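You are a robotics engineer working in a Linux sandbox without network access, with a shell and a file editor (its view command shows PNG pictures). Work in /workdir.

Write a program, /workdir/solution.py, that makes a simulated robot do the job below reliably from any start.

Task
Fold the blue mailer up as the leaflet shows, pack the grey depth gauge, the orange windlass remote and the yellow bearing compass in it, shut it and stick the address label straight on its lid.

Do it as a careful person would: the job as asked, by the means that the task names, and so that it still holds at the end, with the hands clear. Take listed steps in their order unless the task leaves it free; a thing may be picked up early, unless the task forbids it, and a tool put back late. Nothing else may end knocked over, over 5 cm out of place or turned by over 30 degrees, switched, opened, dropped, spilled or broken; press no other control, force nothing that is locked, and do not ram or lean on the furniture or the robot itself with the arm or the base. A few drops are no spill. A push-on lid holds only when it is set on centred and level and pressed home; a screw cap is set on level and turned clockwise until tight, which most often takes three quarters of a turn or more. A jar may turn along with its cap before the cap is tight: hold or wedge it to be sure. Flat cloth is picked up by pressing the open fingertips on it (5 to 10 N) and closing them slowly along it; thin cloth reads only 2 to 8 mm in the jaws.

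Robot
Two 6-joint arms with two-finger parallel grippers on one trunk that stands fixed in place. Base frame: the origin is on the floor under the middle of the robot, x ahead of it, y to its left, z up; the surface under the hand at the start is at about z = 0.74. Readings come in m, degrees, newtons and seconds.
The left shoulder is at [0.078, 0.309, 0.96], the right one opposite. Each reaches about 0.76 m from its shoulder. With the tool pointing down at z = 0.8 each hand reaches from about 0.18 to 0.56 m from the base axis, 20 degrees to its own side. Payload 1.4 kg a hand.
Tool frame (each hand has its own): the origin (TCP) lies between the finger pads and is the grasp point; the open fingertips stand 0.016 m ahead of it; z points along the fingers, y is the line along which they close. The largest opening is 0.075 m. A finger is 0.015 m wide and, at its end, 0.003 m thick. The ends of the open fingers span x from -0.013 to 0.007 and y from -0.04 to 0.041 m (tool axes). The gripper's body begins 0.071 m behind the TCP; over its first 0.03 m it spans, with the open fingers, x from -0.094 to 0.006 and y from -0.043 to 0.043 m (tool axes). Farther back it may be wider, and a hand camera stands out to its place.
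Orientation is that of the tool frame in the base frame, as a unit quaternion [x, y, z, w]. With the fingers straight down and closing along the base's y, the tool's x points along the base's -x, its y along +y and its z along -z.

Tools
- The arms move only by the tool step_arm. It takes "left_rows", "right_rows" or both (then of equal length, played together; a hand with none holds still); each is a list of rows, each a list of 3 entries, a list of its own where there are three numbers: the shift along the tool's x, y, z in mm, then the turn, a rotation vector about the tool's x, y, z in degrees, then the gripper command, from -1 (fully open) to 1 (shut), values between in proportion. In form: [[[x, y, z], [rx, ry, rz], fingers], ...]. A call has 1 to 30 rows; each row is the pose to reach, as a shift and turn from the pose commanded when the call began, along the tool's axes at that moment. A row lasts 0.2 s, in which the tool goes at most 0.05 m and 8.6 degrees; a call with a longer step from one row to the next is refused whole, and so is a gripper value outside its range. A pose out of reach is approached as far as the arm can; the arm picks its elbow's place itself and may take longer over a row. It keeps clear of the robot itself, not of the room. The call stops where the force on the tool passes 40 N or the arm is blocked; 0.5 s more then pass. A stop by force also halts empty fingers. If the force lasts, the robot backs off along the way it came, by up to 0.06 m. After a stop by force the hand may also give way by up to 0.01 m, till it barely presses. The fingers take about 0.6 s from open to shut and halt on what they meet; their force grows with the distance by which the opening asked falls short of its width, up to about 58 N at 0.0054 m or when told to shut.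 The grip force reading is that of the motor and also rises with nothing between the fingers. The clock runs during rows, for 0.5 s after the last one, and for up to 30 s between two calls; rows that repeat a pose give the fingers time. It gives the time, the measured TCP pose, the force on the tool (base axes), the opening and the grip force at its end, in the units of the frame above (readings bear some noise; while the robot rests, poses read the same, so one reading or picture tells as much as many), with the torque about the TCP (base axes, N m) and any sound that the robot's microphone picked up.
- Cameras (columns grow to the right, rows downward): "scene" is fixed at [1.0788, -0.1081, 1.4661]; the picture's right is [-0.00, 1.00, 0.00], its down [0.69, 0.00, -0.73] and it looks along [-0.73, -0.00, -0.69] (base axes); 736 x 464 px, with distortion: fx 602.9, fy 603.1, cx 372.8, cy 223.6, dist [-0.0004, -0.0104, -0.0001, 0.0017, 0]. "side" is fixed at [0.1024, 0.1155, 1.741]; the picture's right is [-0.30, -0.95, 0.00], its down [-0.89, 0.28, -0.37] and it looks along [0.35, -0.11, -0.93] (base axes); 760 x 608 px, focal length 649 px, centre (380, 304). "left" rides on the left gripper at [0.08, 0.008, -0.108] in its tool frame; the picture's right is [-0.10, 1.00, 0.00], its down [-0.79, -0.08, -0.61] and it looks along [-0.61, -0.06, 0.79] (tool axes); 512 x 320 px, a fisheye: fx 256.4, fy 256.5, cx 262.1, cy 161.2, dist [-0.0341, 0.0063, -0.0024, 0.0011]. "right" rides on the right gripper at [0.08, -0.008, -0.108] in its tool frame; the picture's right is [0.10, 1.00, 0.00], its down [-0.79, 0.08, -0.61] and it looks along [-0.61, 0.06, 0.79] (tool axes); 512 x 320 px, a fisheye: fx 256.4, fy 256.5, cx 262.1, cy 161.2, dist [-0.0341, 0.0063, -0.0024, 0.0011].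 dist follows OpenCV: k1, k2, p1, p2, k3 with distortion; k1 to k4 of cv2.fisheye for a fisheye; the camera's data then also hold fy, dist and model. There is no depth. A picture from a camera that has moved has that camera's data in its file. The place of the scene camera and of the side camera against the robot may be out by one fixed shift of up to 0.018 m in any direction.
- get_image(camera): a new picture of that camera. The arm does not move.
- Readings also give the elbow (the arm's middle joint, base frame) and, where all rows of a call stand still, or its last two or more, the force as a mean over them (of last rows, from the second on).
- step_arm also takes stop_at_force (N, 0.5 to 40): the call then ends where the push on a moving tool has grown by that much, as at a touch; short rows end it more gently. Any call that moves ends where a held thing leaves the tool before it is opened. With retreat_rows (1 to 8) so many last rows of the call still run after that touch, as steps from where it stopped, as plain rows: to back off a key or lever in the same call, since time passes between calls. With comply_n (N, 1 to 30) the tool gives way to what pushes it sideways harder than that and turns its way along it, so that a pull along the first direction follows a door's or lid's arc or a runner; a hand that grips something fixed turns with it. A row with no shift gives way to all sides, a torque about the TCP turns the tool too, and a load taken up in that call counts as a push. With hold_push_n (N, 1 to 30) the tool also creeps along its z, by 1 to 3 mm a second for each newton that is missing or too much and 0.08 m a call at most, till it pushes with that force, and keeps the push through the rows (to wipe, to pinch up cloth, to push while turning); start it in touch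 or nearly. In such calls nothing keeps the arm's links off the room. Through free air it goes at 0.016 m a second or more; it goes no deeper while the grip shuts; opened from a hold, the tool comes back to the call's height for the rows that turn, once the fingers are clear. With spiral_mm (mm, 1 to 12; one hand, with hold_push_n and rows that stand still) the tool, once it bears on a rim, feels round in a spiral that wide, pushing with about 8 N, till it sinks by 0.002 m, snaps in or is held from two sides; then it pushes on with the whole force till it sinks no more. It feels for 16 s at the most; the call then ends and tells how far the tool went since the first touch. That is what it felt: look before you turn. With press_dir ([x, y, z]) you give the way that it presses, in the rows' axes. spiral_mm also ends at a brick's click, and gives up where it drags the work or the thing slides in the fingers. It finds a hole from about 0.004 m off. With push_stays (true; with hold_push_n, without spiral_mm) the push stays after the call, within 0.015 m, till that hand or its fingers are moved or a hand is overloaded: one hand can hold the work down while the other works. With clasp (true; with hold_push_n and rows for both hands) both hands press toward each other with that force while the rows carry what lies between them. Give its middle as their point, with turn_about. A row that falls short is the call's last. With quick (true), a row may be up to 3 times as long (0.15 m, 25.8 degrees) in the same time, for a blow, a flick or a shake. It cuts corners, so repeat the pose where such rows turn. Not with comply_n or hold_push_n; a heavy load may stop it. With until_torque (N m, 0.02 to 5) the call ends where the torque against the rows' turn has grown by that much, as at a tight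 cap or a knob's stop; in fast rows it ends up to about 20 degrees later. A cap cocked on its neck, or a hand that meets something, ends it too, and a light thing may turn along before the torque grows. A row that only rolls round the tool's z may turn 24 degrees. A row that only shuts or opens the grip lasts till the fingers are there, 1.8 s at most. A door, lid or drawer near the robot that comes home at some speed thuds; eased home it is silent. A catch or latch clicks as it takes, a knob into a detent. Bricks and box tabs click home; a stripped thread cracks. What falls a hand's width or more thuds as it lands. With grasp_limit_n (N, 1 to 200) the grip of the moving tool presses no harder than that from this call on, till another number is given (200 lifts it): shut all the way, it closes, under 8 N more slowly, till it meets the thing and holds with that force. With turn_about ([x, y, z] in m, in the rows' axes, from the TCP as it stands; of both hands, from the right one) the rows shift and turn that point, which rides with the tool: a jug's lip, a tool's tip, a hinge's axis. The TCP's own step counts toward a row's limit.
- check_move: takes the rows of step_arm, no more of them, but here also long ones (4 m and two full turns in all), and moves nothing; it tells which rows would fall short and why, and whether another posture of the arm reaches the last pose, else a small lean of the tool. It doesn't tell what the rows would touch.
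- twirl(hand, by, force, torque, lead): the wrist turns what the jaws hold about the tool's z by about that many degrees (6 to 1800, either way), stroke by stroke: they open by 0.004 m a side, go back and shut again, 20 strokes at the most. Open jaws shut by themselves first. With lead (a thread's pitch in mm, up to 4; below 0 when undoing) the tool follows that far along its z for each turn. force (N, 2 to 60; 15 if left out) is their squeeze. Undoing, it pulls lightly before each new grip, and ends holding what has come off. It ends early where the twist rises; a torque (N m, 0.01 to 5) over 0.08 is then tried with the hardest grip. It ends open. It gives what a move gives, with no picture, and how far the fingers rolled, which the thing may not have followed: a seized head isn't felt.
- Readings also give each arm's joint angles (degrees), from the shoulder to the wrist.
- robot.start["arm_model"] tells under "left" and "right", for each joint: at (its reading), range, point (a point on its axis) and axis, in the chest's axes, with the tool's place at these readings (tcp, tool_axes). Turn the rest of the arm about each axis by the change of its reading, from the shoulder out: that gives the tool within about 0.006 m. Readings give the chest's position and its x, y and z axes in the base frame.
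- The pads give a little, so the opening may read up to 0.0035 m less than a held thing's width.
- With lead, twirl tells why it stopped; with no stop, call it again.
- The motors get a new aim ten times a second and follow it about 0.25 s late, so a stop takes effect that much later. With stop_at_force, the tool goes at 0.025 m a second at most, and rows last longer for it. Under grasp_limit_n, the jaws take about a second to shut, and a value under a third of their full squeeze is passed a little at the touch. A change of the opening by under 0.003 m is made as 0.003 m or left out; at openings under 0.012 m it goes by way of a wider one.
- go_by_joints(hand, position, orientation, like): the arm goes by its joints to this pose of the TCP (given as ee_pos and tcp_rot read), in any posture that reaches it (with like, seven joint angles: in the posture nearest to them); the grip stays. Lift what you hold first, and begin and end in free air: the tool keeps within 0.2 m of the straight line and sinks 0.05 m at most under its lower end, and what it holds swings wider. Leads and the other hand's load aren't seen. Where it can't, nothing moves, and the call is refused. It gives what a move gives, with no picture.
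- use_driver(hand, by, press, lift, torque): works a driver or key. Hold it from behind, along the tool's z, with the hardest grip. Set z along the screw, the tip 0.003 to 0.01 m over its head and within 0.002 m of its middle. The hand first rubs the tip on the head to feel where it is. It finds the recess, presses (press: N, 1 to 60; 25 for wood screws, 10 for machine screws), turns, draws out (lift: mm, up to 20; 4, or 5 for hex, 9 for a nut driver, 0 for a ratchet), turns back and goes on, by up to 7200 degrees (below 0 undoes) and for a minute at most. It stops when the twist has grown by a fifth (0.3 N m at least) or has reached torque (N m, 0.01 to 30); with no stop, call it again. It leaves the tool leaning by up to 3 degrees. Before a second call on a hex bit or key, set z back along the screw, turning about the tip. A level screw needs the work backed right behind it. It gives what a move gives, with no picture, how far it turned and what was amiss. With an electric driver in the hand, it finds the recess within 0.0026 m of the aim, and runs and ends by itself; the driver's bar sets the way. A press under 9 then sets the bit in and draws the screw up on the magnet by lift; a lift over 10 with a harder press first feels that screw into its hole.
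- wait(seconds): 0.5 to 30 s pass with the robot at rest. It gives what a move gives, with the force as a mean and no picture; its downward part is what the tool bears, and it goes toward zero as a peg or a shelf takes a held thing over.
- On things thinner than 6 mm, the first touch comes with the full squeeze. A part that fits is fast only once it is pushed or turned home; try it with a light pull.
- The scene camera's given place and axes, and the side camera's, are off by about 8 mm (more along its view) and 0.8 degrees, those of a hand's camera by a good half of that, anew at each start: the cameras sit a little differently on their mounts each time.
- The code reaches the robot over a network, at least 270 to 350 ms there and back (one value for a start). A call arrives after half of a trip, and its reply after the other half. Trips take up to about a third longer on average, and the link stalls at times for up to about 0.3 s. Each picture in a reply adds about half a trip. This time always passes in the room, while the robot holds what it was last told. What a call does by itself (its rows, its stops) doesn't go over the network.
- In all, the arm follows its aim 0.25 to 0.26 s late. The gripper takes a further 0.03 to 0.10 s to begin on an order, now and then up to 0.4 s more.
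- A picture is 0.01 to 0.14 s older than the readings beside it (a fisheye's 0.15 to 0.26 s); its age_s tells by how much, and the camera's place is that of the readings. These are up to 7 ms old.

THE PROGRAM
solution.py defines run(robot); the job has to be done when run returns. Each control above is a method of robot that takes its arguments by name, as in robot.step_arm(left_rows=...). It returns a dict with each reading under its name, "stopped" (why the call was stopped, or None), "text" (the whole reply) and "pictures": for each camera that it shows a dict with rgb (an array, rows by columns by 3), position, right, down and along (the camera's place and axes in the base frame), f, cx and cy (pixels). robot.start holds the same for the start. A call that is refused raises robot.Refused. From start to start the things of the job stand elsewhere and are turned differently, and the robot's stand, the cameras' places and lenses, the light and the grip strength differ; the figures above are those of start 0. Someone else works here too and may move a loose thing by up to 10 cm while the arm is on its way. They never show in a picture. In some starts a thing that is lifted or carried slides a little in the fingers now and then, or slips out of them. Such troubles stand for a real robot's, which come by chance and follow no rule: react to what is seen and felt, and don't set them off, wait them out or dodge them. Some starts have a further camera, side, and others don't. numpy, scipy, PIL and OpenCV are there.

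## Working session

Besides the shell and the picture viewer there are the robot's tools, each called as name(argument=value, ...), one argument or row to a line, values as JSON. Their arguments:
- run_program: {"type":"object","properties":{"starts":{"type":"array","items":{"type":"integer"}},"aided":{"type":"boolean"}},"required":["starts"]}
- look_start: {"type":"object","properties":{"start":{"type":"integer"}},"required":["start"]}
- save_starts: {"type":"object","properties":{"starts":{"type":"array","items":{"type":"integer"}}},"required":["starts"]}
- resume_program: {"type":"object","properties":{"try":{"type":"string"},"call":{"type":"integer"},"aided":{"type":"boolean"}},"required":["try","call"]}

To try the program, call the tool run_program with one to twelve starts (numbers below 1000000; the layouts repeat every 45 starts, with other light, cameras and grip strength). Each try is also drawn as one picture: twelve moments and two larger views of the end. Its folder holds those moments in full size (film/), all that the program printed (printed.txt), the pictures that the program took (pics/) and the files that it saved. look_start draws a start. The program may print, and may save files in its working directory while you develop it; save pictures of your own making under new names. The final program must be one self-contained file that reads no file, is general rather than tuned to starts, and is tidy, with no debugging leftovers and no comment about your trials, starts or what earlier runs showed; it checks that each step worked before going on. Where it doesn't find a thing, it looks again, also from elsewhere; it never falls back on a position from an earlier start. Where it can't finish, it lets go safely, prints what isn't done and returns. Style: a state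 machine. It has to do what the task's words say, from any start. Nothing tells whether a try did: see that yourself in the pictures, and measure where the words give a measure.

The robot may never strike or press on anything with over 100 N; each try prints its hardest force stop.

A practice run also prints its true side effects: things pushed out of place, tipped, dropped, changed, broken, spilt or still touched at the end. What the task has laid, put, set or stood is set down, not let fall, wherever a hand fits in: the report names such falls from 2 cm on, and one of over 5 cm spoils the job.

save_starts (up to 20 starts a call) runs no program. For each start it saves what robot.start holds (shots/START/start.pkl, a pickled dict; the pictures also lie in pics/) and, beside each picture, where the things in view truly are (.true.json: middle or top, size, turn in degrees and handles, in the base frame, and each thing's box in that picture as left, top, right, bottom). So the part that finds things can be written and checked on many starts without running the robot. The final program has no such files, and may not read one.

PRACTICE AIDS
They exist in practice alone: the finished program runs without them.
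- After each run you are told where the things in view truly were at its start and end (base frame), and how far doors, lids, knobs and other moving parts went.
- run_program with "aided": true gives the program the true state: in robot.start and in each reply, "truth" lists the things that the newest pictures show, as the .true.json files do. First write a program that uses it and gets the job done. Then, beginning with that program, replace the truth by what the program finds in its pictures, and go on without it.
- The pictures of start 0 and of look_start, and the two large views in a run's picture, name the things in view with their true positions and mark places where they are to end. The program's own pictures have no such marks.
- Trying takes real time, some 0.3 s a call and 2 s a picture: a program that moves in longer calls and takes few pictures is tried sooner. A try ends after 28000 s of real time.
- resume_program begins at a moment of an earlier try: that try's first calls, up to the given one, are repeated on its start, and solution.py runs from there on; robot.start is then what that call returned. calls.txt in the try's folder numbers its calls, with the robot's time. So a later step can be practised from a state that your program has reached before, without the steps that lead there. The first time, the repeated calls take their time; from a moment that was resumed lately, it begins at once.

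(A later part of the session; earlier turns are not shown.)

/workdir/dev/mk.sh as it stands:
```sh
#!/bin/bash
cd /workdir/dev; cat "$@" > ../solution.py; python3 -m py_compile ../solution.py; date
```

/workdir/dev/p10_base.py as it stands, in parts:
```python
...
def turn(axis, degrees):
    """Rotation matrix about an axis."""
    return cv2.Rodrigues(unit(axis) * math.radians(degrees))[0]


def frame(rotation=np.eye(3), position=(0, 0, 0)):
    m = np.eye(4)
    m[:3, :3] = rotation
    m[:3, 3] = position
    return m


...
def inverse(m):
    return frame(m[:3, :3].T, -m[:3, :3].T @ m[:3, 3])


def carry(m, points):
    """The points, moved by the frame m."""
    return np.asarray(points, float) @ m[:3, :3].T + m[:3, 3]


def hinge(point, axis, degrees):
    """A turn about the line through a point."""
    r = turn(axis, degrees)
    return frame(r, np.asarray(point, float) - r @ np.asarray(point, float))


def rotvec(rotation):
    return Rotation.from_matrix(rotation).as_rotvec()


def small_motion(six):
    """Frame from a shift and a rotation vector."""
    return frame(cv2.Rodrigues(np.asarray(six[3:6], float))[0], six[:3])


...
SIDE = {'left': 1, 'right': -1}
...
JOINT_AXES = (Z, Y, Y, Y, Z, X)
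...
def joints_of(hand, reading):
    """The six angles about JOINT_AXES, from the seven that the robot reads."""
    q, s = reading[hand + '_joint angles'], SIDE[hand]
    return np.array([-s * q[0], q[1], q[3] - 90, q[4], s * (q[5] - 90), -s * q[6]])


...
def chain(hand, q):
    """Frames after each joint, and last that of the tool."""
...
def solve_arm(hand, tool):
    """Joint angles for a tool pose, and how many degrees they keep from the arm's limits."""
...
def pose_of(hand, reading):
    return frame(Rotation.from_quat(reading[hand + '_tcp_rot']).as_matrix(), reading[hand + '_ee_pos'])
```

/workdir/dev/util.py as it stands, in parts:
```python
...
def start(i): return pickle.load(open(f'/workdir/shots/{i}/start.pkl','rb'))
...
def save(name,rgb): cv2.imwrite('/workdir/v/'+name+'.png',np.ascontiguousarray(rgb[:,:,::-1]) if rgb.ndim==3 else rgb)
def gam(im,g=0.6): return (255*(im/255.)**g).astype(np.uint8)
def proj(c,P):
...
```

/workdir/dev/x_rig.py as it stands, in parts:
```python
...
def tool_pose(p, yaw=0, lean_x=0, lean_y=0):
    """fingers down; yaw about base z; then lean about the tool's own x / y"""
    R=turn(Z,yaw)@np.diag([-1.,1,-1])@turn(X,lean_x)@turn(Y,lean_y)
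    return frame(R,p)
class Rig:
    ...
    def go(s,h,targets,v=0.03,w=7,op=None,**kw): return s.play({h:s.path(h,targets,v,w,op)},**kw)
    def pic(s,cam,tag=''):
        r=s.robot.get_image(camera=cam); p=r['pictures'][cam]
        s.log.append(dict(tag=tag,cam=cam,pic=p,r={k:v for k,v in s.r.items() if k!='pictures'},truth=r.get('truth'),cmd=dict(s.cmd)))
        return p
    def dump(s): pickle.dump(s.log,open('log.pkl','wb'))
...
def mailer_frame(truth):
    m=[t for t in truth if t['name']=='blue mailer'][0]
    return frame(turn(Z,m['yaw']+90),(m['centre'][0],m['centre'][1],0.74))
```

View /workdir/v/a.png

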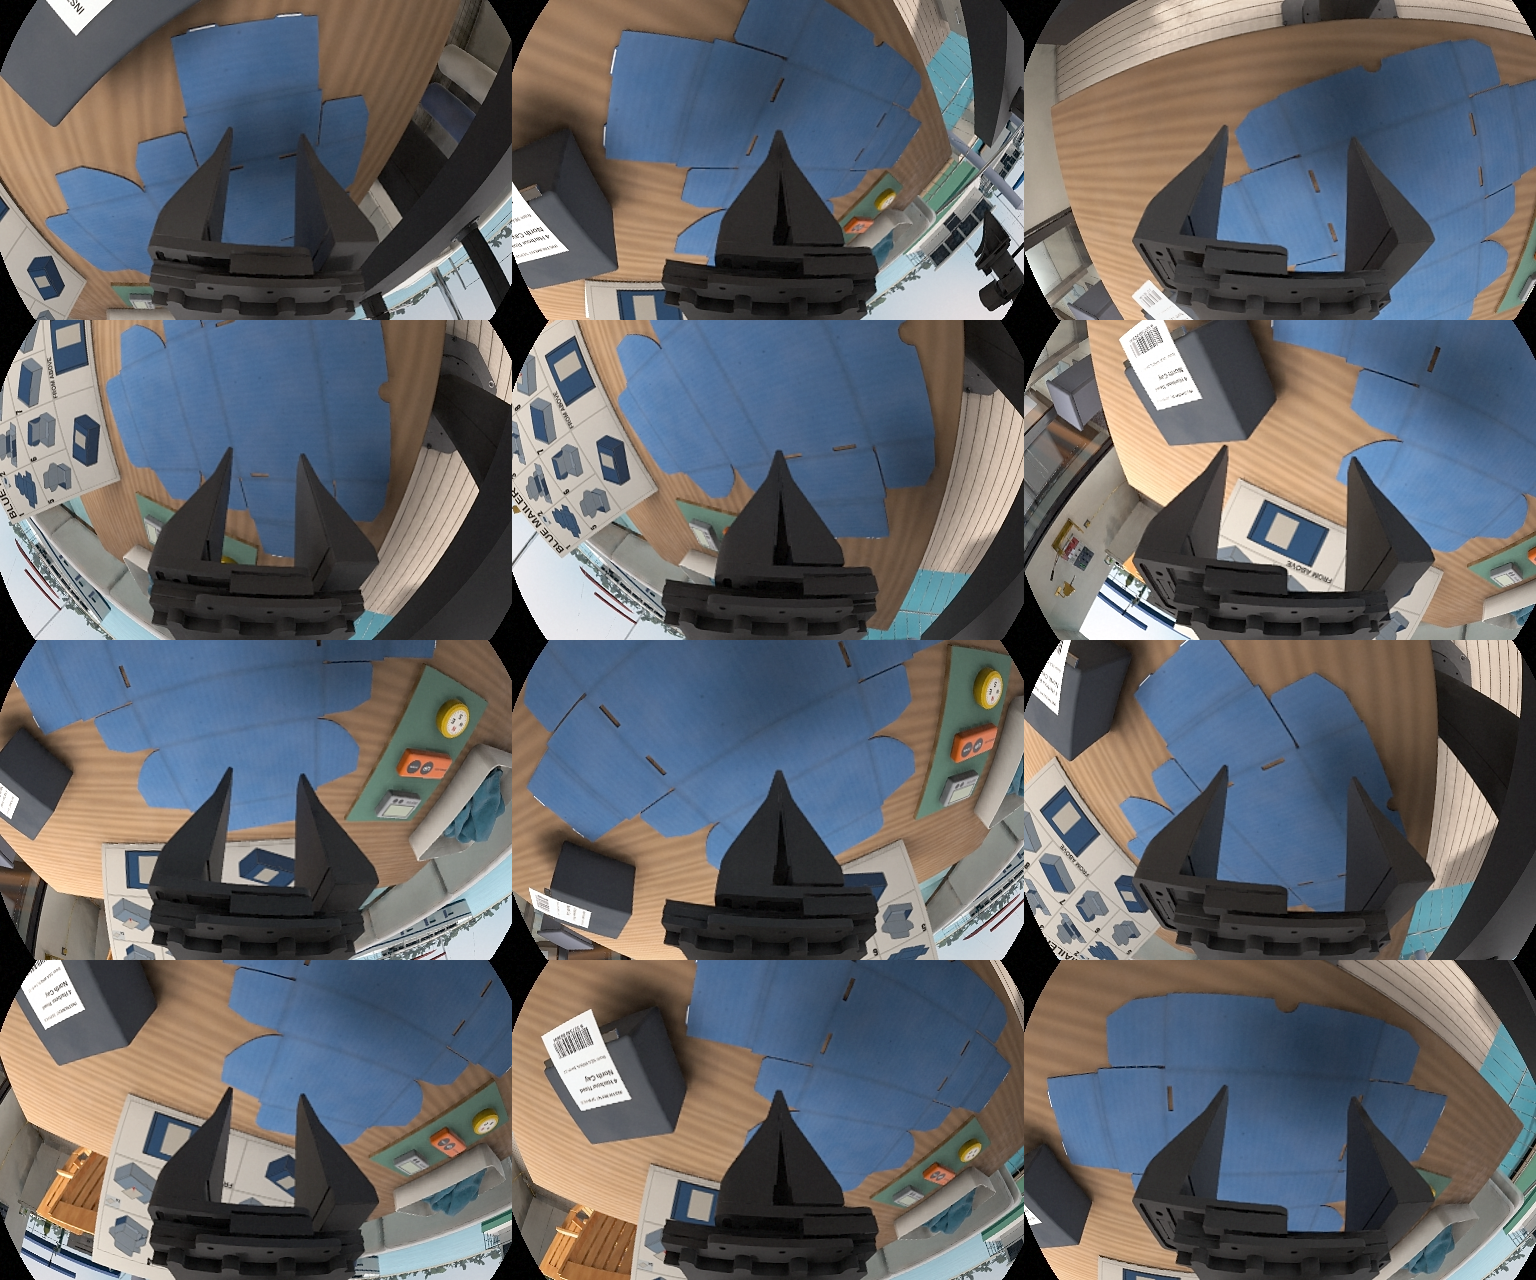

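```bash
cd /workdir/dev; cat > p20_model.py <<'E'


# ---------------------------------------------------------------- the mailer
# Its own frame lies on the table under the middle of the floor panel: u (x) points to the
# back wall, v (y) to the left. Outlines are in mm, for the flat blank.

TABLE = 0.74
CARD = 0.003


def mirrored(half):
    return list(half) + [(u, -v) for u, v in reversed(half)]


def mailer_panels():
    """name: (parent, point on the crease, crease axis, outline)"""
    tuck = [(248.4, 87.5), (286, 87.5), (294.4, 85.8), (301.6, 81), (306.3, 74), (308, 65.5)]
    panels = {
        'floor': (None, (0, 0), Z, mirrored([(-61.5, 103.3), (61.5, 103.3)])),
        'front': ('floor', (-61.5, 0), Y, mirrored([(-128.3, 100), (-61.5, 100)])),
        'back': ('floor', (61.5, 0), -Y, mirrored([(61.5, 100), (128.5, 100)])),
        'lid': ('back', (128.5, 0), -Y, mirrored([(128.5, 92), (248.4, 92)])),
        'tuck': ('lid', (248.4, 0), -Y, mirrored(tuck)),
    }
    ear = [(65, 100), (65, 155), (67.5, 157.5), (111, 157.5), (124, 133), (126.3, 100)]
    wing = [(130, 92), (133.5, 105), (144, 121), (161, 136.5), (182, 150.5), (221, 150.5), (241, 92)]
    for name, s in SIDE.items():
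        for part, parent, crease, outline in (
                ('front ear', 'front', 100, [(-u, v) for u, v in ear]),
                ('back ear', 'back', 100, ear),
                ('outer', 'floor', 103.3, [(-63, 103.3), (-63, 170.3), (63, 170.3), (63, 103.3)]),
                ('top', name + ' outer', 170.3, [(-59, 170.3), (-59, 177.1), (59, 177.1), (59, 170.3)]),
                ('inner', name + ' top', 177.1, [(-58.5, 177.1), (-56.5, 242.5), (56.5, 242.5), (58.5, 177.1)]),
                ('wing', 'lid', 92, wing)):
            panels[name + ' ' + part] = (parent, (0, s * crease), s * X, [(u, s * v) for u, v in outline])
    result = {}
    for name, (parent, point, axis, outline) in panels.items():
        outline = np.array(outline, float) / 1000
        if cv2.contourArea(outline.astype(np.float32), oriented=True) < 0:
            outline = outline[::-1]
        result[name] = (parent, np.array([point[0] / 1000, point[1] / 1000, CARD / 2]), axis, outline)
    return result


PANELS = mailer_panels()
NAMES = list(PANELS)


def panel_frames(place, folds):
    """For each panel the frame that takes it from the flat blank to where it is."""
    frames = {}
    for name, (parent, point, axis, _) in PANELS.items():
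        frames[name] = place if parent is None else frames[parent] @ hinge(point, axis, folds.get(name, 0))
    return frames
E
cat > flatfit.py <<'E'
from util import *
exec(open('p10_base.py').read()+open('p20_model.py').read())
from scipy.optimize import least_squares
def outline_samples(step=0.004):
    P=[];N=[]
    polys=[p[3].astype(np.float32) for p in PANELS.values()]
    for pl in polys:
        for a,b in zip(pl,np.roll(pl,-1,0)):
            L=np.linalg.norm(b-a); n=np.array([b[1]-a[1],a[0]-b[0]])/L
            k=max(1,int(L/step))
            for t in (np.arange(k)+.5)/k:
                p=a+t*(b-a); q=p+n*0.006
                if abs(p[1])<0.012 and p[0]<0: continue
                if abs(p[1])>0.24 and 0.02<abs(p[0])<0.045: continue
                if all(cv2.pointPolygonTest(o,(float(q[0]),float(q[1])),False)<0 for o in polys): P.append(p);N.append(n)
    return np.array(P),np.array(N)
SP,SN=outline_samples()
def camframe(c): 
    R=np.array([c['right'],c['down'],c['along']]).T; u,_,v=np.linalg.svd(R); return frame(u@v,c['position'])
def withcam(c,C): return dict(c,position=C[:3,3],right=C[:3,0],down=C[:3,1],along=C[:3,2])
def fit_flat(c,M,C=None,sched=(30,20,12,8,5,3,3,2,2)):
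    C=camframe(c) if C is None else C
    f=cv2.GaussianBlur(c['rgb'].astype(np.float32),(0,0),0.7)
    b=(f[...,2]-f[...,0])/(f[...,2]+f[...,0]+20); H,W=b.shape
    C0=C.copy()
    for R in sched:
        cl=carry(inverse(M),C[:3,3])
        facing=((cl[:2]-SP)*SN).sum(1)>0
        P=carry(M,np.c_[SP,np.where(facing,0,CARD)]); N=np.c_[SN,0*SN[:,0]]@M[:3,:3].T; T=np.cross(Z,N)
        cc=withcam(c,C); p=proj(cc,P); t=proj(cc,P+T*1e-3)-p; t/=np.linalg.norm(t,axis=1)[:,None]; n=np.c_[t[:,1],-t[:,0]]
        n*=np.sign(((proj(cc,P+N*1e-3)-p)*n).sum(1))[:,None]
        s=np.arange(-R-4,R+4.01,0.5); xy=(p[:,None]+s[None,:,None]*n[:,None]).astype(np.float32)
        v=cv2.remap(b,xy[...,0],xy[...,1],cv2.INTER_LINEAR,borderValue=np.nan)
        ins=v[:,:-12]; outs=v[:,12:]; mid=v[:,6:-6]
        g=np.nan_to_num(v[:,4:-8]-v[:,8:-4])*((ins>0.15)&(outs<-0.1))
        k=g.argmax(1); ok=(g.max(1)>0.08)&(k>0)&(k<g.shape[1]-1); i=np.arange(len(k)); k=np.clip(k,1,g.shape[1]-2)
        gg=np.nan_to_num(v[:,4:-8]-v[:,8:-4])
        d=s[6:-6][k]+0.5*np.clip(0.5*(gg[i,k-1]-gg[i,k+1])/(gg[i,k-1]-2*gg[i,k]+gg[i,k+1]-1e-9),-1,1)
        q=p+d[:,None]*n
        def res(x):
            Cn=C@small_motion(x); D=inverse(C0)@Cn
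            return np.r_[((proj(withcam(c,Cn),P[ok])-q[ok])*n[ok]).sum(1),D[:3,3]/0.02,rotvec(D[:3,:3])/0.08]
        r=least_squares(res,np.zeros(6),loss='cauchy',f_scale=max(0.5,R/4),x_scale=0.01); C=C@small_motion(r.x)
    return C,ok,r.fun[:-6],p,q
def mframe(t):
    m=[a for a in t if a['name']=='blue mailer'][0]
    return frame(turn(Z,m['yaw']+90),(m['centre'][0],m['centre'][1],0.74))
if __name__=='__main__':
    import sys
    L=pickle.load(open(sys.argv[1]+'/log.pkl','rb')); M=mframe(L[0]['truth']); ims=[]; out=[]
    for l in L:
        c=l['pic']; C,ok,r,p,q=fit_flat(c,M); C0=camframe(c)
        if l['cam'] in SIDE:
            T=pose_of(l['cam'],l['r']); Tt=C@inverse(C0)@T; D=inverse(T)@Tt
            print(l['cam'],ok.sum(),'rms %.2f'%np.median(abs(r)),'tcp err base',((Tt-T)[:3,3]*1000).round(1),'rot base',np.degrees(rotvec(Tt[:3,:3]@T[:3,:3].T)).round(1),'rot tool',np.degrees(rotvec(D[:3,:3])).round(1),joints_of(l['cam'],l['r']).round())
            im=c['rgb'].copy()
            for a in p: cv2.circle(im,tuple(int(v) for v in a.round()),0,(255,255,0))
            ims.append(im); out.append((l['cam'],joints_of(l['cam'],l['r']),T,C0,C,ok.sum(),np.median(abs(r))))
        else: print(l['cam'],ok.sum(),np.median(abs(r)),((C-C0)[:3,3]*1000).round(1))
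    save('a',np.vstack([np.hstack(ims[j*3:j*3+3]) for j in range(3)])); pickle.dump(out,open(sys.argv[1]+'/fit.pkl','wb'))
E
python3 flatfit.py ../runs/005_start14
```

```text
right 240 rms 0.18 tcp err base [ 5.9 -7.1  4.9] rot base [0.9 2.7 0.2] rot tool [-2.7 -1.  -0.2] [ 16.  48. -18.  71.   7. -78.]
right 289 rms 0.22 tcp err base [ 2.1 -9.   5.8] rot base [1.  1.7 0.3] rot tool [-1.8  0.9  0.2] [ 10.  40.  -3.  59.  26. -24.]
right 216 rms 0.15 tcp err base [ 4.9 -6.2  9.9] rot base [-0.1  1.9 -0.1] rot tool [ 0.6  1.8 -0. ] [24. 42. -8. 77.  6. 38.]
scene 375 0.2305781151041943 [ 8.7 -4.6 -4.3]
right 242 rms 0.20 tcp err base [  5.4 -15.7  -1.2] rot base [-3.   2.4  1. ] rot tool [-2.1  2.5 -2.3] [ 58.  25.   8.  44. -23. -28.]
right 248 rms 0.24 tcp err base [  2.8 -15.   -3. ] rot base [-3.1  2.1  1.4] rot tool [-1.3  2.8 -2.6] [ 57.  28.   7.  37. -20. -16.]
right 146 rms 0.18 tcp err base [-3.9 -6.8  0.6] rot base [-0.3  2.9  1.3] rot tool [-0.9  2.3 -2. ] [ 22.  43. -21.  53. -22.   6.]
scene 369 0.22326596810451452 [ 8.4 -5.4 -4.3]
right 223 rms 0.13 tcp err base [ -2.4 -12.5  -1.1] rot base [-1.9  2.2  0.8] rot tool [ 1.8  2.3 -0.8] [ 35.  58. -52.  70.   1.  36.]
right 237 rms 0.12 tcp err base [ -4.1 -10.6  -0.1] rot base [-1.7  2.1  0.9] rot tool [ 2.2  1.6 -0.7] [ 30.  42. -11.  43.   7.  51.]
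right 203 rms 0.20 tcp err base [  1.3 -12.4   3.3] rot base [-0.9  2.8  0.8] rot tool [-2.3  1.8 -1. ] [ 34.  17.  27.  38.  -6. -33.]
scene 395 0.20031186707789642 [ 8.5 -4.9 -4.2]
right 204 rms 0.16 tcp err base [-3.7 -9.9 -0.2] rot base [-0.4  2.5  1.3] rot tool [-0.9  2.4 -1.2] [ 23.  42. -24.  53.  -4.   1.]
right 254 rms 0.13 tcp err base [-1.9 -8.5  3.4] rot base [0.4 2.4 0.9] rot tool [-1.4  2.1 -0.6] [ 16.  38. -14.  59.   4.  -7.]
right 221 rms 0.28 tcp err base [  3.  -13.7   4.8] rot base [-1.1  1.8  0.4] rot tool [0.5 2.1 0.1] [35. 35.  3. 52. 14. 17.]
scene 388 0.2297722381613928 [ 8.7 -4.9 -4.5]
right 251 rms 0.15 tcp err base [ -0.7 -13.6   0.7] rot base [-0.1  2.1  0.8] rot tool [-1.2  1.9  0.3] [ 19.  42.  -3.  35.  25. -12.]
right 289 rms 0.16 tcp err base [  0.7 -10.7   1.1] rot base [0.3 2.7 1.1] rot tool [-2.9  0.5 -0.1] [ 17.  28.  12.  36.  16. -54.]
left 157 rms 0.14 tcp err base [  9.3  12.1 -15.6] rot base [0.5 2.8 3.6] rot tool [ 3.2  2.4 -2.1] [-43.  62. -42.  64.  29.  37.]
left 272 rms 0.18 tcp err base [ 8.9  6.8 -7.5] rot base [0.3 5.  3.6] rot tool [ 1.2  4.  -4.5] [-28.   8.  28.  47.  -9.  -5.]
left 229 rms 0.13 tcp err base [10.9  5.3 -3.1] rot base [1.2 6.2 3.1] rot tool [ 1.6  3.  -6.2] [-28.  39.   6.  36. -34.   5.]
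scene 345 0.23095872488510685 [ 8.5 -4.9 -4.3]
left 173 rms 0.11 tcp err base [  8.3   5.7 -19.1] rot base [0.1 4.4 2.5] rot tool [ 3.9  1.6 -2.9] [-43.  30.  21.   6.  13.  53.]
left 263 rms 0.17 tcp err base [11.2 10.6 -9.3] rot base [1.  3.5 4. ] rot tool [ 1.   4.1 -3.4] [-40.  34.  10.  46.   9.  -6.]
left 220 rms 0.14 tcp err base [12.9 11.2 -7.3] rot base [2.9 4.8 3.9] rot tool [ 0.1  3.9 -5.6] [-43.  50. -28.  68. -21. -15.]
scene 384 0.2137850700661617 [ 8.6 -5.1 -4.4]
left 232 rms 0.15 tcp err base [ 9.7  5.  -6. ] rot base [-1.   5.8  3.1] rot tool [ 1.2  4.  -5.1] [-18.  33.  -0.  41. -18.  -8.]
left 222 rms 0.18 tcp err base [ 5.8  9.  -9.4] rot base [1.7 3.1 4.5] rot tool [ 3.   2.4 -4.3] [-44.  19.  21.  57.   1.  28.]
left 249 rms 0.14 tcp err base [ 10.3  11.6 -15.2] rot base [1.4 4.1 2.9] rot tool [ 2.2  3.7 -3. ] [-54.  19.  32.  14.   9.  18.]
scene 386 0.19750953067022006 [ 8.5 -4.8 -4.4]
left 217 rms 0.14 tcp err base [ 14.2  14.8 -13.9] rot base [1.9 3.3 3.6] rot tool [ 0.8  4.4 -2.7] [-58.  34.   9.  34.  18.  -2.]
left 202 rms 0.11 tcp err base [  7.3   9.5 -11.8] rot base [2.  5.2 2.5] rot tool [ 1.5  4.1 -4.2] [-47.  33.  -5.  35. -12.   6.]
left 254 rms 0.16 tcp err base [ 17.7  15.4 -11.6] rot base [0.3 2.6 3. ] rot tool [ 0.4  3.7 -1.4] [-51.  29.  21.  27.  39. -13.]
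scene 368 0.21230193647770051 [ 8.9 -5.3 -4.7]
left 209 rms 0.13 tcp err base [  3.1   7.2 -14.6] rot base [1.7 4.9 2.5] rot tool [ 3.3  2.6 -4.1] [-48.  16.  30.  14.  -8.  39.]
left 168 rms 0.11 tcp err base [  5.3   9.  -12.7] rot base [2.3 4.8 3.1] rot tool [ 3.   3.  -4.4] [-49.  20.  23.  22. -10.  35.]
```

View /workdir/v/a.png

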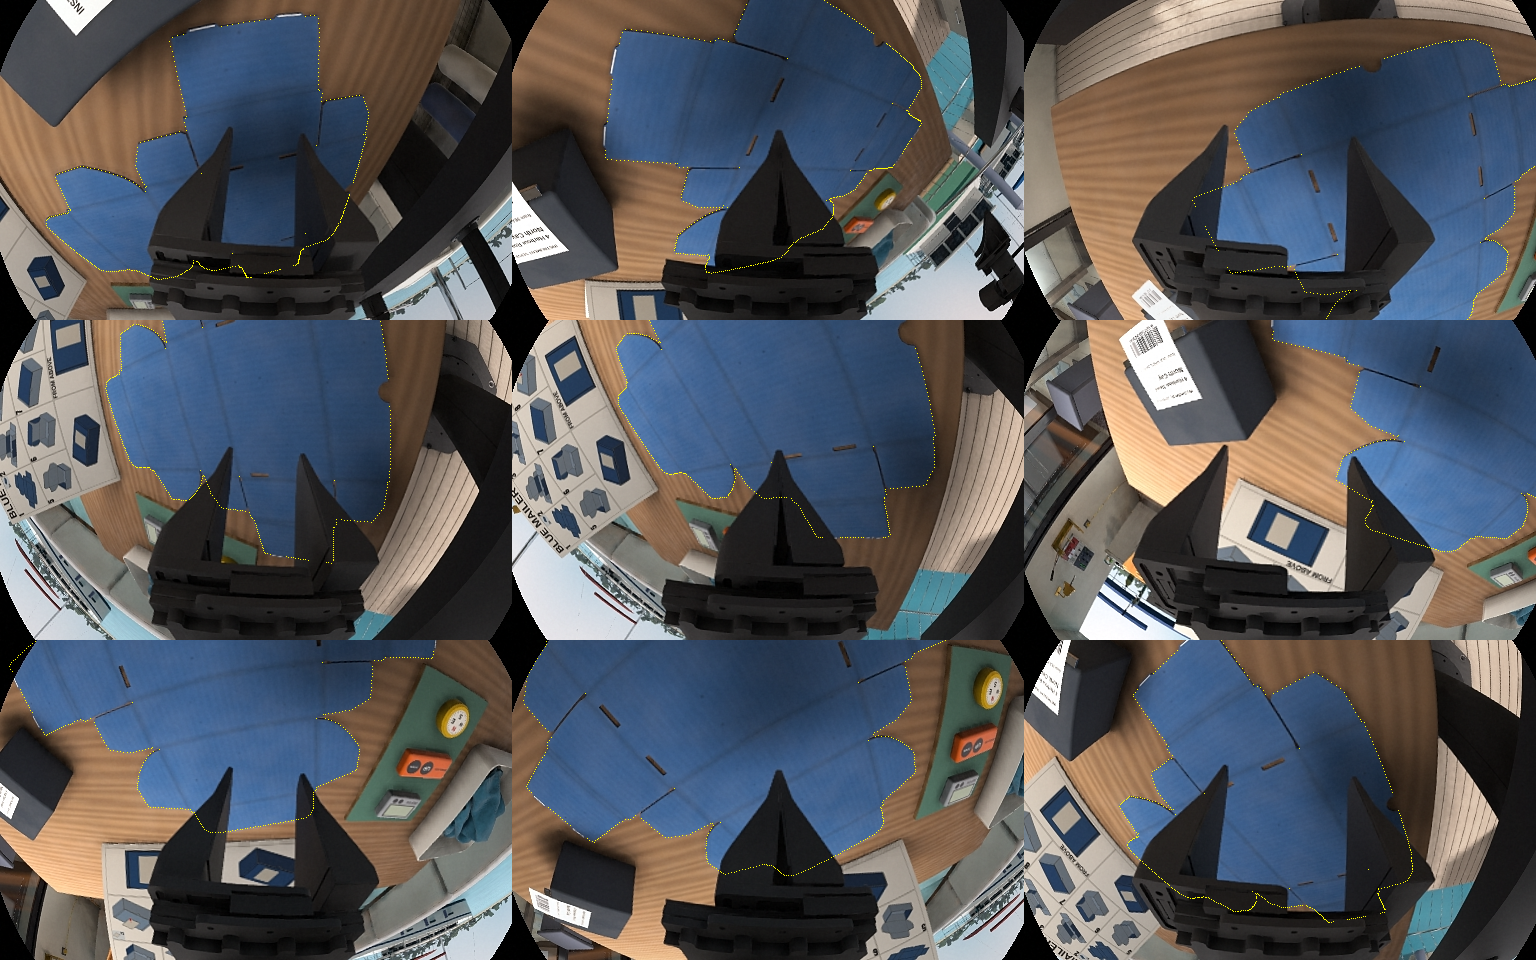

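```bash
cd /workdir/dev; cat > errfit.py <<'E'
from flatfit import *
import sys
F=pickle.load(open(sys.argv[1]+'/fit.pkl','rb'))
# rough masses at frames
def grav(h,q):
    fr=chain(h,q)
    ms=[(1,1.2,(0,0,0.13)),(2,0.98,(0.12,0,0.05)),(3,0.47,(0.06,0,0.05)),(4,0.36,(0.03,0,0)),(5,0.6,(0.08,0,0))]
    t=np.zeros(6)
    for k,m,c in ms:
        p=carry(fr[k],c)
        for j in range(k+1): t[j]+=np.cross(p-fr[j][:3,3],[0,0,-9.81*m])@(fr[j][:3,:3]@JOINT_AXES[j])
    return t
for h in SIDE:
    D=[f for f in F if f[0]==h]
    Q=[solve_arm(h,f[2])[0] for f in D]; G=[grav(h,q) for q in Q]
    mount=np.mean([inverse(f[2])@f[3] for f in D],0); u,_,v=np.linalg.svd(mount[:3,:3]); mount[:3,:3]=u@v
    for mode in ('off','off+sag','off+sag+sign','off+scale'):
        def res(x,raw=False):
            r=[]
            for f,q,g in zip(D,Q,G):
                dq=x[:6].copy()
                if 'sag' in mode: dq=dq+x[12:18]*g
                if 'scale' in mode: dq=dq+x[12:18]*(q-np.mean(Q,0))/30
                if 'sign' in mode: dq=dq+x[18:24]*np.tanh(g/0.03)
                C=small_motion(np.r_[x[24:26]/1000,0,0,0,0])@chain(h,q+dq)[-1]@mount@small_motion(np.r_[x[6:9]/1000,np.radians(x[9:12])])
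                E=inverse(C)@f[4]
                Et=mount@E@inverse(mount)
                r.append(np.r_[f[2][:3,:3]@Et[:3,3]*1000,f[2][:3,:3]@np.degrees(rotvec(Et[:3,:3]))*3])
            if raw: return np.array(r)/[1,1,1,3,3,3]
            return np.r_[np.ravel(r),x[:6]/3,x[6:9]/4,x[9:12]/0.6,x[12:24]/3,x[24:]/1]
        r=least_squares(res,np.zeros(26)); e=res(r.x,True)
        print(h,mode,'rms',e.std(0).round(2),'\n   off',r.x[:6].round(2),'mount',r.x[6:12].round(2),r.x[12:18].round(2),r.x[18:24].round(2))
        if mode=='off+sag+sign': print(np.c_[e.round(1),np.round(G,2)])
E
python3 errfit.py ../runs/005_start14
```

```text
left off rms [1.94 2.01 1.8  0.36 0.31 0.23] 
   off [ 1.47  0.87 -0.29  3.44 -1.59 -2.35] mount [ 1.59  2.47 11.65  0.08  0.12 -0.11] [ 0. -0. -0.  0.  0.  0.] [0. 0. 0. 0. 0. 0.]
left off+sag rms [1.26 2.27 1.4  0.44 0.26 0.24] 
   off [ 1.57  2.15 -2.39  3.29 -2.   -2.23] mount [ 1.95  2.14 11.61  0.12  0.45  0.14] [-0.   -0.11  0.3   0.81 -0.45  0.  ] [ 0.  0.  0. -0. -0.  0.]
left off+sag+sign rms [1.16 2.27 1.41 0.44 0.29 0.24] 
   off [ 1.59  1.11 -1.27  3.89 -2.03 -2.21] mount [ 1.96  2.18 11.59  0.12  0.48  0.16] [ 0.   -0.11  0.33  0.83  0.56 -0.  ] [-0.    1.11 -1.27 -0.61 -0.22 -0.  ]
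[[-0.2  -2.6  -0.6   0.3  -0.    0.1   0.   12.01  5.14  0.38 -0.28  0.  ]
 [ 1.5   0.2   1.2  -0.2  -0.1  -0.2   0.    6.02  4.92  0.43  0.09  0.  ]
 [ 1.    0.6   2.    0.6   0.8  -0.1   0.    9.53  4.61  0.44  0.32  0.  ]
 [ 0.6  -3.3  -0.5  -0.5   0.1  -0.3   0.    8.84  4.92  1.03 -0.11  0.  ]
 [ 1.   -1.1   0.6  -0.2   0.   -0.    0.    8.84  4.48  0.25 -0.09 -0.  ]
 [ 1.4   1.7   0.    1.1   0.2   0.2   0.   10.9   4.98  0.23  0.21  0.  ]
 [ 0.7  -4.4   3.4  -0.4   0.2  -0.3   0.    9.44  5.23  0.65  0.17  0.  ]
 [ 1.7   3.4  -0.7   0.   -0.2   0.3   0.    6.98  4.4   0.04 -0.01  0.  ]
 [ 0.7   2.5  -1.6  -0.5  -0.1  -0.3   0.    7.32  4.79  0.87 -0.08  0.  ]
 [ 0.7   2.2  -2.1   0.1  -0.1   0.    0.    9.15  4.85  0.58 -0.17 -0.  ]
 [-2.6  -0.1  -0.1   0.2  -0.1  -0.5   0.    9.8   5.57  0.9   0.1  -0.  ]
 [ 2.1   0.9  -1.2  -0.6  -0.5  -0.3   0.    8.27  4.49  0.54 -0.36  0.  ]
 [-1.1   0.7  -0.7  -0.1  -0.3  -0.4   0.    7.25  5.13  0.98  0.07 -0.  ]
 [ 0.9   2.7  -0.3   0.4  -0.3  -0.    0.    7.79  5.07  0.84  0.09 -0.  ]]
left off+scale rms [1.89 1.7  1.48 0.48 0.28 0.29] 
   off [ 1.55  1.83 -1.36  3.77 -1.85 -2.26] mount [ 1.78  3.54 10.7  -0.09  0.35  0.07] [-0.58 -0.56 -0.07 -0.24  0.14  0.22] [-0. -0. -0. -0. -0. -0.]
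right off rms [1.18 1.62 1.52 0.39 0.26 0.22] 
   off [-0.74  1.1  -0.52  2.5   0.88 -1.58] mount [-0.65  1.46 -7.41 -0.6  -0.1  -0.11] [ 0.  0. -0.  0.  0. -0.] [ 0.  0.  0.  0. -0.  0.]
right off+sag rms [0.6  1.71 1.28 0.36 0.09 0.23] 
   off [-0.68  2.4  -3.19  2.62  0.75 -1.51] mount [-1.06  0.8  -6.3  -0.65 -0.06 -0.05] [-0.   -0.13  0.49  0.36 -0.14  0.  ] [-0. -0.  0.  0. -0.  0.]
right off+sag+sign rms [0.6  1.73 1.26 0.36 0.12 0.23] 
   off [-0.68  1.22 -1.74  2.67  0.76 -1.52] mount [-1.04  0.76 -6.21 -0.66 -0.06 -0.05] [-0.   -0.14  0.54  0.1  -0.5  -0.  ] [ 0.    1.22 -1.74  0.12  0.07 -0.  ]
[[ 0.9   0.8   0.8  -0.1   0.2  -0.3   0.   10.33  4.54 -0.08 -0.07 -0.  ]
 [ 0.5   0.9   0.9   0.2  -0.2   0.1   0.    9.53  4.54  0.07 -0.25 -0.  ]
 [ 0.2  -0.7   0.1  -0.2   0.   -0.6   0.    9.39  4.14 -0.37 -0.05  0.  ]
 [ 1.6  -3.2  -2.1  -0.4  -0.   -0.    0.    8.4   5.13  0.56  0.22 -0.  ]
 [ 0.1  -1.2  -2.3  -0.6  -0.1   0.3   0.    8.86  5.21  0.69  0.19  0.  ]
 [ 1.1   2.4   0.4   0.6  -0.2   0.1   0.   10.68  5.35  0.6   0.2   0.  ]
 [-0.    0.8  -1.8  -0.5   0.1  -0.1   0.   11.87  5.31  0.61 -0.01 -0.  ]
 [-1.    1.   -0.2  -0.4   0.    0.1   0.   10.45  5.24  0.63 -0.07  0.  ]
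 [ 0.1  -2.3   0.8   0.1  -0.1  -0.2   0.    6.97  4.7   0.46  0.06  0.  ]
 [ 0.7   2.1   0.8   0.4  -0.1   0.3   0.   10.72  5.48  0.71  0.03  0.  ]
 [ 0.9   1.8   1.1   0.4  -0.    0.1   0.    9.93  5.15  0.42 -0.04  0.  ]
 [ 0.6  -2.7  -0.4  -0.4  -0.2  -0.2   0.    9.08  4.65  0.22 -0.14 -0.  ]
 [ 0.4  -0.8   1.1  -0.    0.1   0.2   0.   10.2   5.05  0.64 -0.23 -0.  ]
 [ 0.5   0.2   2.    0.    0.1   0.2   0.    8.57  4.94  0.58 -0.16 -0.  ]]
right off+scale rms [0.76 1.27 1.4  0.36 0.22 0.32] 
   off [-0.77  2.03 -2.    3.22  0.97 -1.58] mount [-0.48  1.16 -7.76 -0.76 -0.25 -0.23] [-0.53 -0.62 -0.1  -0.57 -0.11  0.01] [ 0.  0.  0. -0. -0.  0.]
```

```bash
cd /workdir/dev; cat > x_cal14.py <<'E'
OFF={'left':np.array([1.47,0.87,-0.29,3.44,-1.59,-2.35]),'right':np.array([-0.74,1.1,-0.52,2.5,0.88,-1.58])}
def aim(h,T): return chain(h,solve_arm(h,T)[0]-OFF[h])[-1]
def real(h,T): return chain(h,solve_arm(h,T)[0]+OFF[h])[-1]
E
cat > e2.py <<'E'
def run(robot):
    g=Rig(robot); M=mailer_frame(robot.start['truth'])
    # left camera looks toward -y at the right gripper
    L=tool_pose((0.36,0.06,0.9),-90,0,-30)
    print(solve_arm('left',L))
    g.go('right',tool_pose((0.36,-0.25,0.95)))
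    g.go('left',[tool_pose((0.33,0.2,0.98),-45),L])
    for yaw,op,y in ((0,0,-0.1),(0,0.075,-0.12),(90,0,-0.16),(90,0.075,-0.16),(-90,0,-0.16),(45,0.03,-0.14)):
        T=tool_pose((0.36,y,0.86),yaw); print(solve_arm('right',T))
        g.go('right',T,op=op); g.r=robot.wait(seconds=0.5); g.pic('left'); g.pic('scene'); g.pic('side')
    g.go('left',tool_pose((0.3,0.3,0.98)))
    for T in (tool_pose((0.55,-0.05,0.98),10,0,-35),tool_pose((0.44,-0.36,0.85),37,0,-35),tool_pose((0.42,-0.40,0.80),37,0,-40)):
        print(solve_arm('right',T))
        g.go('right',T,op=0.075); g.r=robot.wait(seconds=0.5); g.pic('right')
    g.dump()
E
cat p10_base.py x_rig.py > /tmp/t.py; cat >> /tmp/t.py <<'E'
print(tool_pose((0.36,0.06,0.9),-90,0,-30))
for h,T in (('left',tool_pose((0.36,0.06,0.9),-90,0,-30)),('right',tool_pose((0.36,-0.16,0.86),-90)),('right',tool_pose((0.55,-0.05,0.98),10,0,-35)),('right',tool_pose((0.44,-0.36,0.85),37,0,-35)),('right',tool_pose((0.42,-0.40,0.80),37,0,-40))): print(solve_arm(h,T))
E
python3 /tmp/t.py;  ./mk.sh p10_base.py x_rig.py e2.py
```

```text
[[-0.     1.     0.     0.36 ]
 [ 0.866  0.    -0.5    0.06 ]
 [-0.5    0.    -0.866  0.9  ]
 [ 0.     0.     0.     1.   ]]
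(array([-33.0178,  16.5498,  14.8549,  41.1318, -24.7873,  53.1161]), 46.868167023661286)
(array([ 17.7447,  15.3965,  25.2906,  49.3129,   0.    , 107.7447]), 10.255328374943076)
(array([ 29.0486,  45.1221, -44.3965,  55.7752, -10.7893,  15.7927]), 6.896476015484154)
(array([-16.0541,  18.0978,  27.0236,  22.054 ,  27.2842, -47.4446]), 57.976396200543284)
(array([-25.5334,  23.9811,  34.1926,  10.6689,  34.7734, -55.8397]), 50.80740374149439)
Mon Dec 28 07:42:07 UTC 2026
```

run_program(
  starts=[14],
  aided=true,
)

```text
start 14: the program ran to its end; ended at 58 s after 42 calls; force stops 0; side effects: none; picture: runs/006_start14/film.png
truly, at the start (base frame, m): blue mailer middle [0.394, -0.033, 0.741], turned -76.0 degrees; grey depth gauge middle [0.628, 0.269, 0.758], turned -97.0 degrees; blue mailer inside top [0.397, -0.032, 0.743], turned -76.0 degrees; orange windlass remote middle [0.538, 0.275, 0.758], turned -90.0 degrees; yellow bearing compass middle [0.454, 0.281, 0.758], turned -94.0 degrees; address label middle [0.533, -0.335, 0.815], turned -53.0 degrees; blue mailer front wall middle [0.302, -0.057, 0.741], turned to 0.0 degrees (shut 90.0, open 0.0); blue mailer right front ear middle [0.334, -0.18, 0.741], turned to -0.0 degrees (shut 90.0, open 0.0); blue mailer right outer wall middle [0.427, -0.166, 0.741], turned to 0.0 degrees (shut 90.0, open 0.0); blue mailer right wall top middle [0.436, -0.202, 0.741], turned to 0.0 degrees (shut 90.0, open 0.0); blue mailer right inner wall middle [0.445, -0.237, 0.741], turned to 0.0 degrees (shut 90.0, open 0.0); blue mailer left front ear middle [0.271, 0.067, 0.741], turned to -0.0 degrees (shut 90.0, open 0.0); blue mailer right back ear middle [0.516, -0.134, 0.741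], turned to 0.0 degrees (shut 90.0, open 0.0); blue mailer back wall middle [0.486, -0.01, 0.741], turned to -0.0 degrees (shut 90.0, open 0.0); blue mailer left outer wall middle [0.36, 0.099, 0.741], turned to 0.0 degrees (shut 90.0, open 0.0); blue mailer left wall top middle [0.351, 0.135, 0.741], turned to 0.0 degrees (shut 90.0, open 0.0)
truly, at the end (base frame, m): blue mailer middle [0.394, -0.033, 0.741], turned -76.0 degrees; grey depth gauge middle [0.628, 0.269, 0.758], turned -97.0 degrees; blue mailer inside top [0.397, -0.032, 0.743], turned -76.0 degrees; orange windlass remote middle [0.538, 0.275, 0.758], turned -90.0 degrees; yellow bearing compass middle [0.454, 0.281, 0.758], turned -94.0 degrees; address label middle [0.533, -0.335, 0.815], turned -53.0 degrees; blue mailer right inner wall middle [0.445, -0.237, 0.741], turned to 0.0 degrees (shut 90.0, open 0.0); label feeder middle [0.563, -0.313, 0.777], turned -53.0 degrees; blue mailer right wall top middle [0.436, -0.202, 0.741], turned to 0.0 degrees (shut 90.0, open 0.0); blue mailer right outer wall middle [0.427, -0.166, 0.741], turned to 0.0 degrees (shut 90.0, open 0.0); blue mailer right front ear middle [0.334, -0.18, 0.741], turned to -0.0 degrees (shut 90.0, open 0.0); blue mailer left inner wall middle [0.342, 0.17, 0.741], turned to 0.0 degrees (shut 90.0, open 0.0); blue mailer right back ear middle [0.516, -0.134, 0.741], turned to 0.0 degrees (shut 90.0, open 0.0); blue mailer left wall top middle [0.351, 0.135, 0.741], turned to 0.0 degrees (shut 90.0, open 0.0); blue mailer left outer wall middle [0.36, 0.099, 0.741], turned to 0.0 degrees (shut 90.0, open 0.0); blue mailer left front ear middle [0.271, 0.067, 0.741], turned to -0.0 degrees (shut 90.0, open 0.0)
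truly, parts that move: blue mailer front wall turns from 90 (shut) to 0 (open) degrees: 0 at the start, 0 to 0 on the way, 0 at the end; blue mailer right front ear turns from 90 (shut) to 0 (open) degrees: -0 at the start, -0 to -0 on the way, -0 at the end; blue mailer right outer wall turns from 90 (shut) to 0 (open) degrees: 0 at the start, 0 to 0 on the way, 0 at the end; blue mailer right wall top turns from 90 (shut) to 0 (open) degrees: 0 at the start, 0 to 0 on the way, 0 at the end; blue mailer right inner wall turns from 90 (shut) to 0 (open) degrees: 0 at the start, 0 to 0 on the way, 0 at the end; blue mailer left front ear turns from 90 (shut) to 0 (open) degrees: -0 at the start, -0 to -0 on the way, -0 at the end; blue mailer right back ear turns from 90 (shut) to 0 (open) degrees: 0 at the start, 0 to 0 on the way, 0 at the end; blue mailer back wall turns from 90 (shut) to 0 (open) degrees: -0 at the start, -0 to -0 on the way, -0 at the end
(array([-33.0178,  16.5498,  14.8549,  41.1318, -24.7873,  53.1161]), 46.868167023661286)
(array([30.1735, 32.0057,  1.1036, 56.8906,  0.    , 30.1735]), 31.109361671287232)
(array([27.6211, 29.9957,  4.2661, 55.7382,  0.    , 27.6211]), 32.26183658008622)
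(array([ 31.5222,  22.6827,  15.2487,  52.0686,   0.    , -58.4778]), 35.9313663298132)
(array([ 31.5222,  22.6827,  15.2487,  52.0686,   0.    , -58.4778]), 35.9313663298132)
(array([ 17.7447,  15.3965,  25.2906,  49.3129,   0.    , 107.7447]), 10.255328374943076)
(array([ 29.9928,  28.7775,   6.1538,  55.0688,   0.    , -15.0072]), 32.931248877815946)
(array([ 29.0486,  45.1221, -44.3965,  55.7752, -10.7893,  15.7927]), 6.896476015484154)
(array([-16.0541,  18.0978,  27.0236,  22.054 ,  27.2842, -47.4446]), 57.976396200543284)
(array([-25.5334,  23.9811,  34.1926,  10.6689,  34.7734, -55.8397]), 50.80740374149439)
```

```bash
cd /workdir/dev; python3 - <<'E'
from util import *
L=pickle.load(open(sorted(glob.glob('../runs/*'))[-1]+'/log.pkl','rb'))
ims=[cv2.resize(l['pic']['rgb'][30:260,130:400],None,fx=2.4,fy=2.4,interpolation=cv2.INTER_CUBIC)[::-1,::-1] for l in L if l['cam']=='left']
save('a',gam(np.vstack([np.hstack(ims[j*3:j*3+3]) for j in range(2)]),0.55))
ims=[cv2.resize(l['pic']['rgb'],None,fx=1.6,fy=1.6,interpolation=cv2.INTER_CUBIC)[::-1,::-1] for l in L if l['cam']=='right']
save('b',gam(np.vstack([np.hstack(ims[:2]),np.hstack([ims[2],0*ims[2]])]),0.8))
E
```

```text
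(no output)
```

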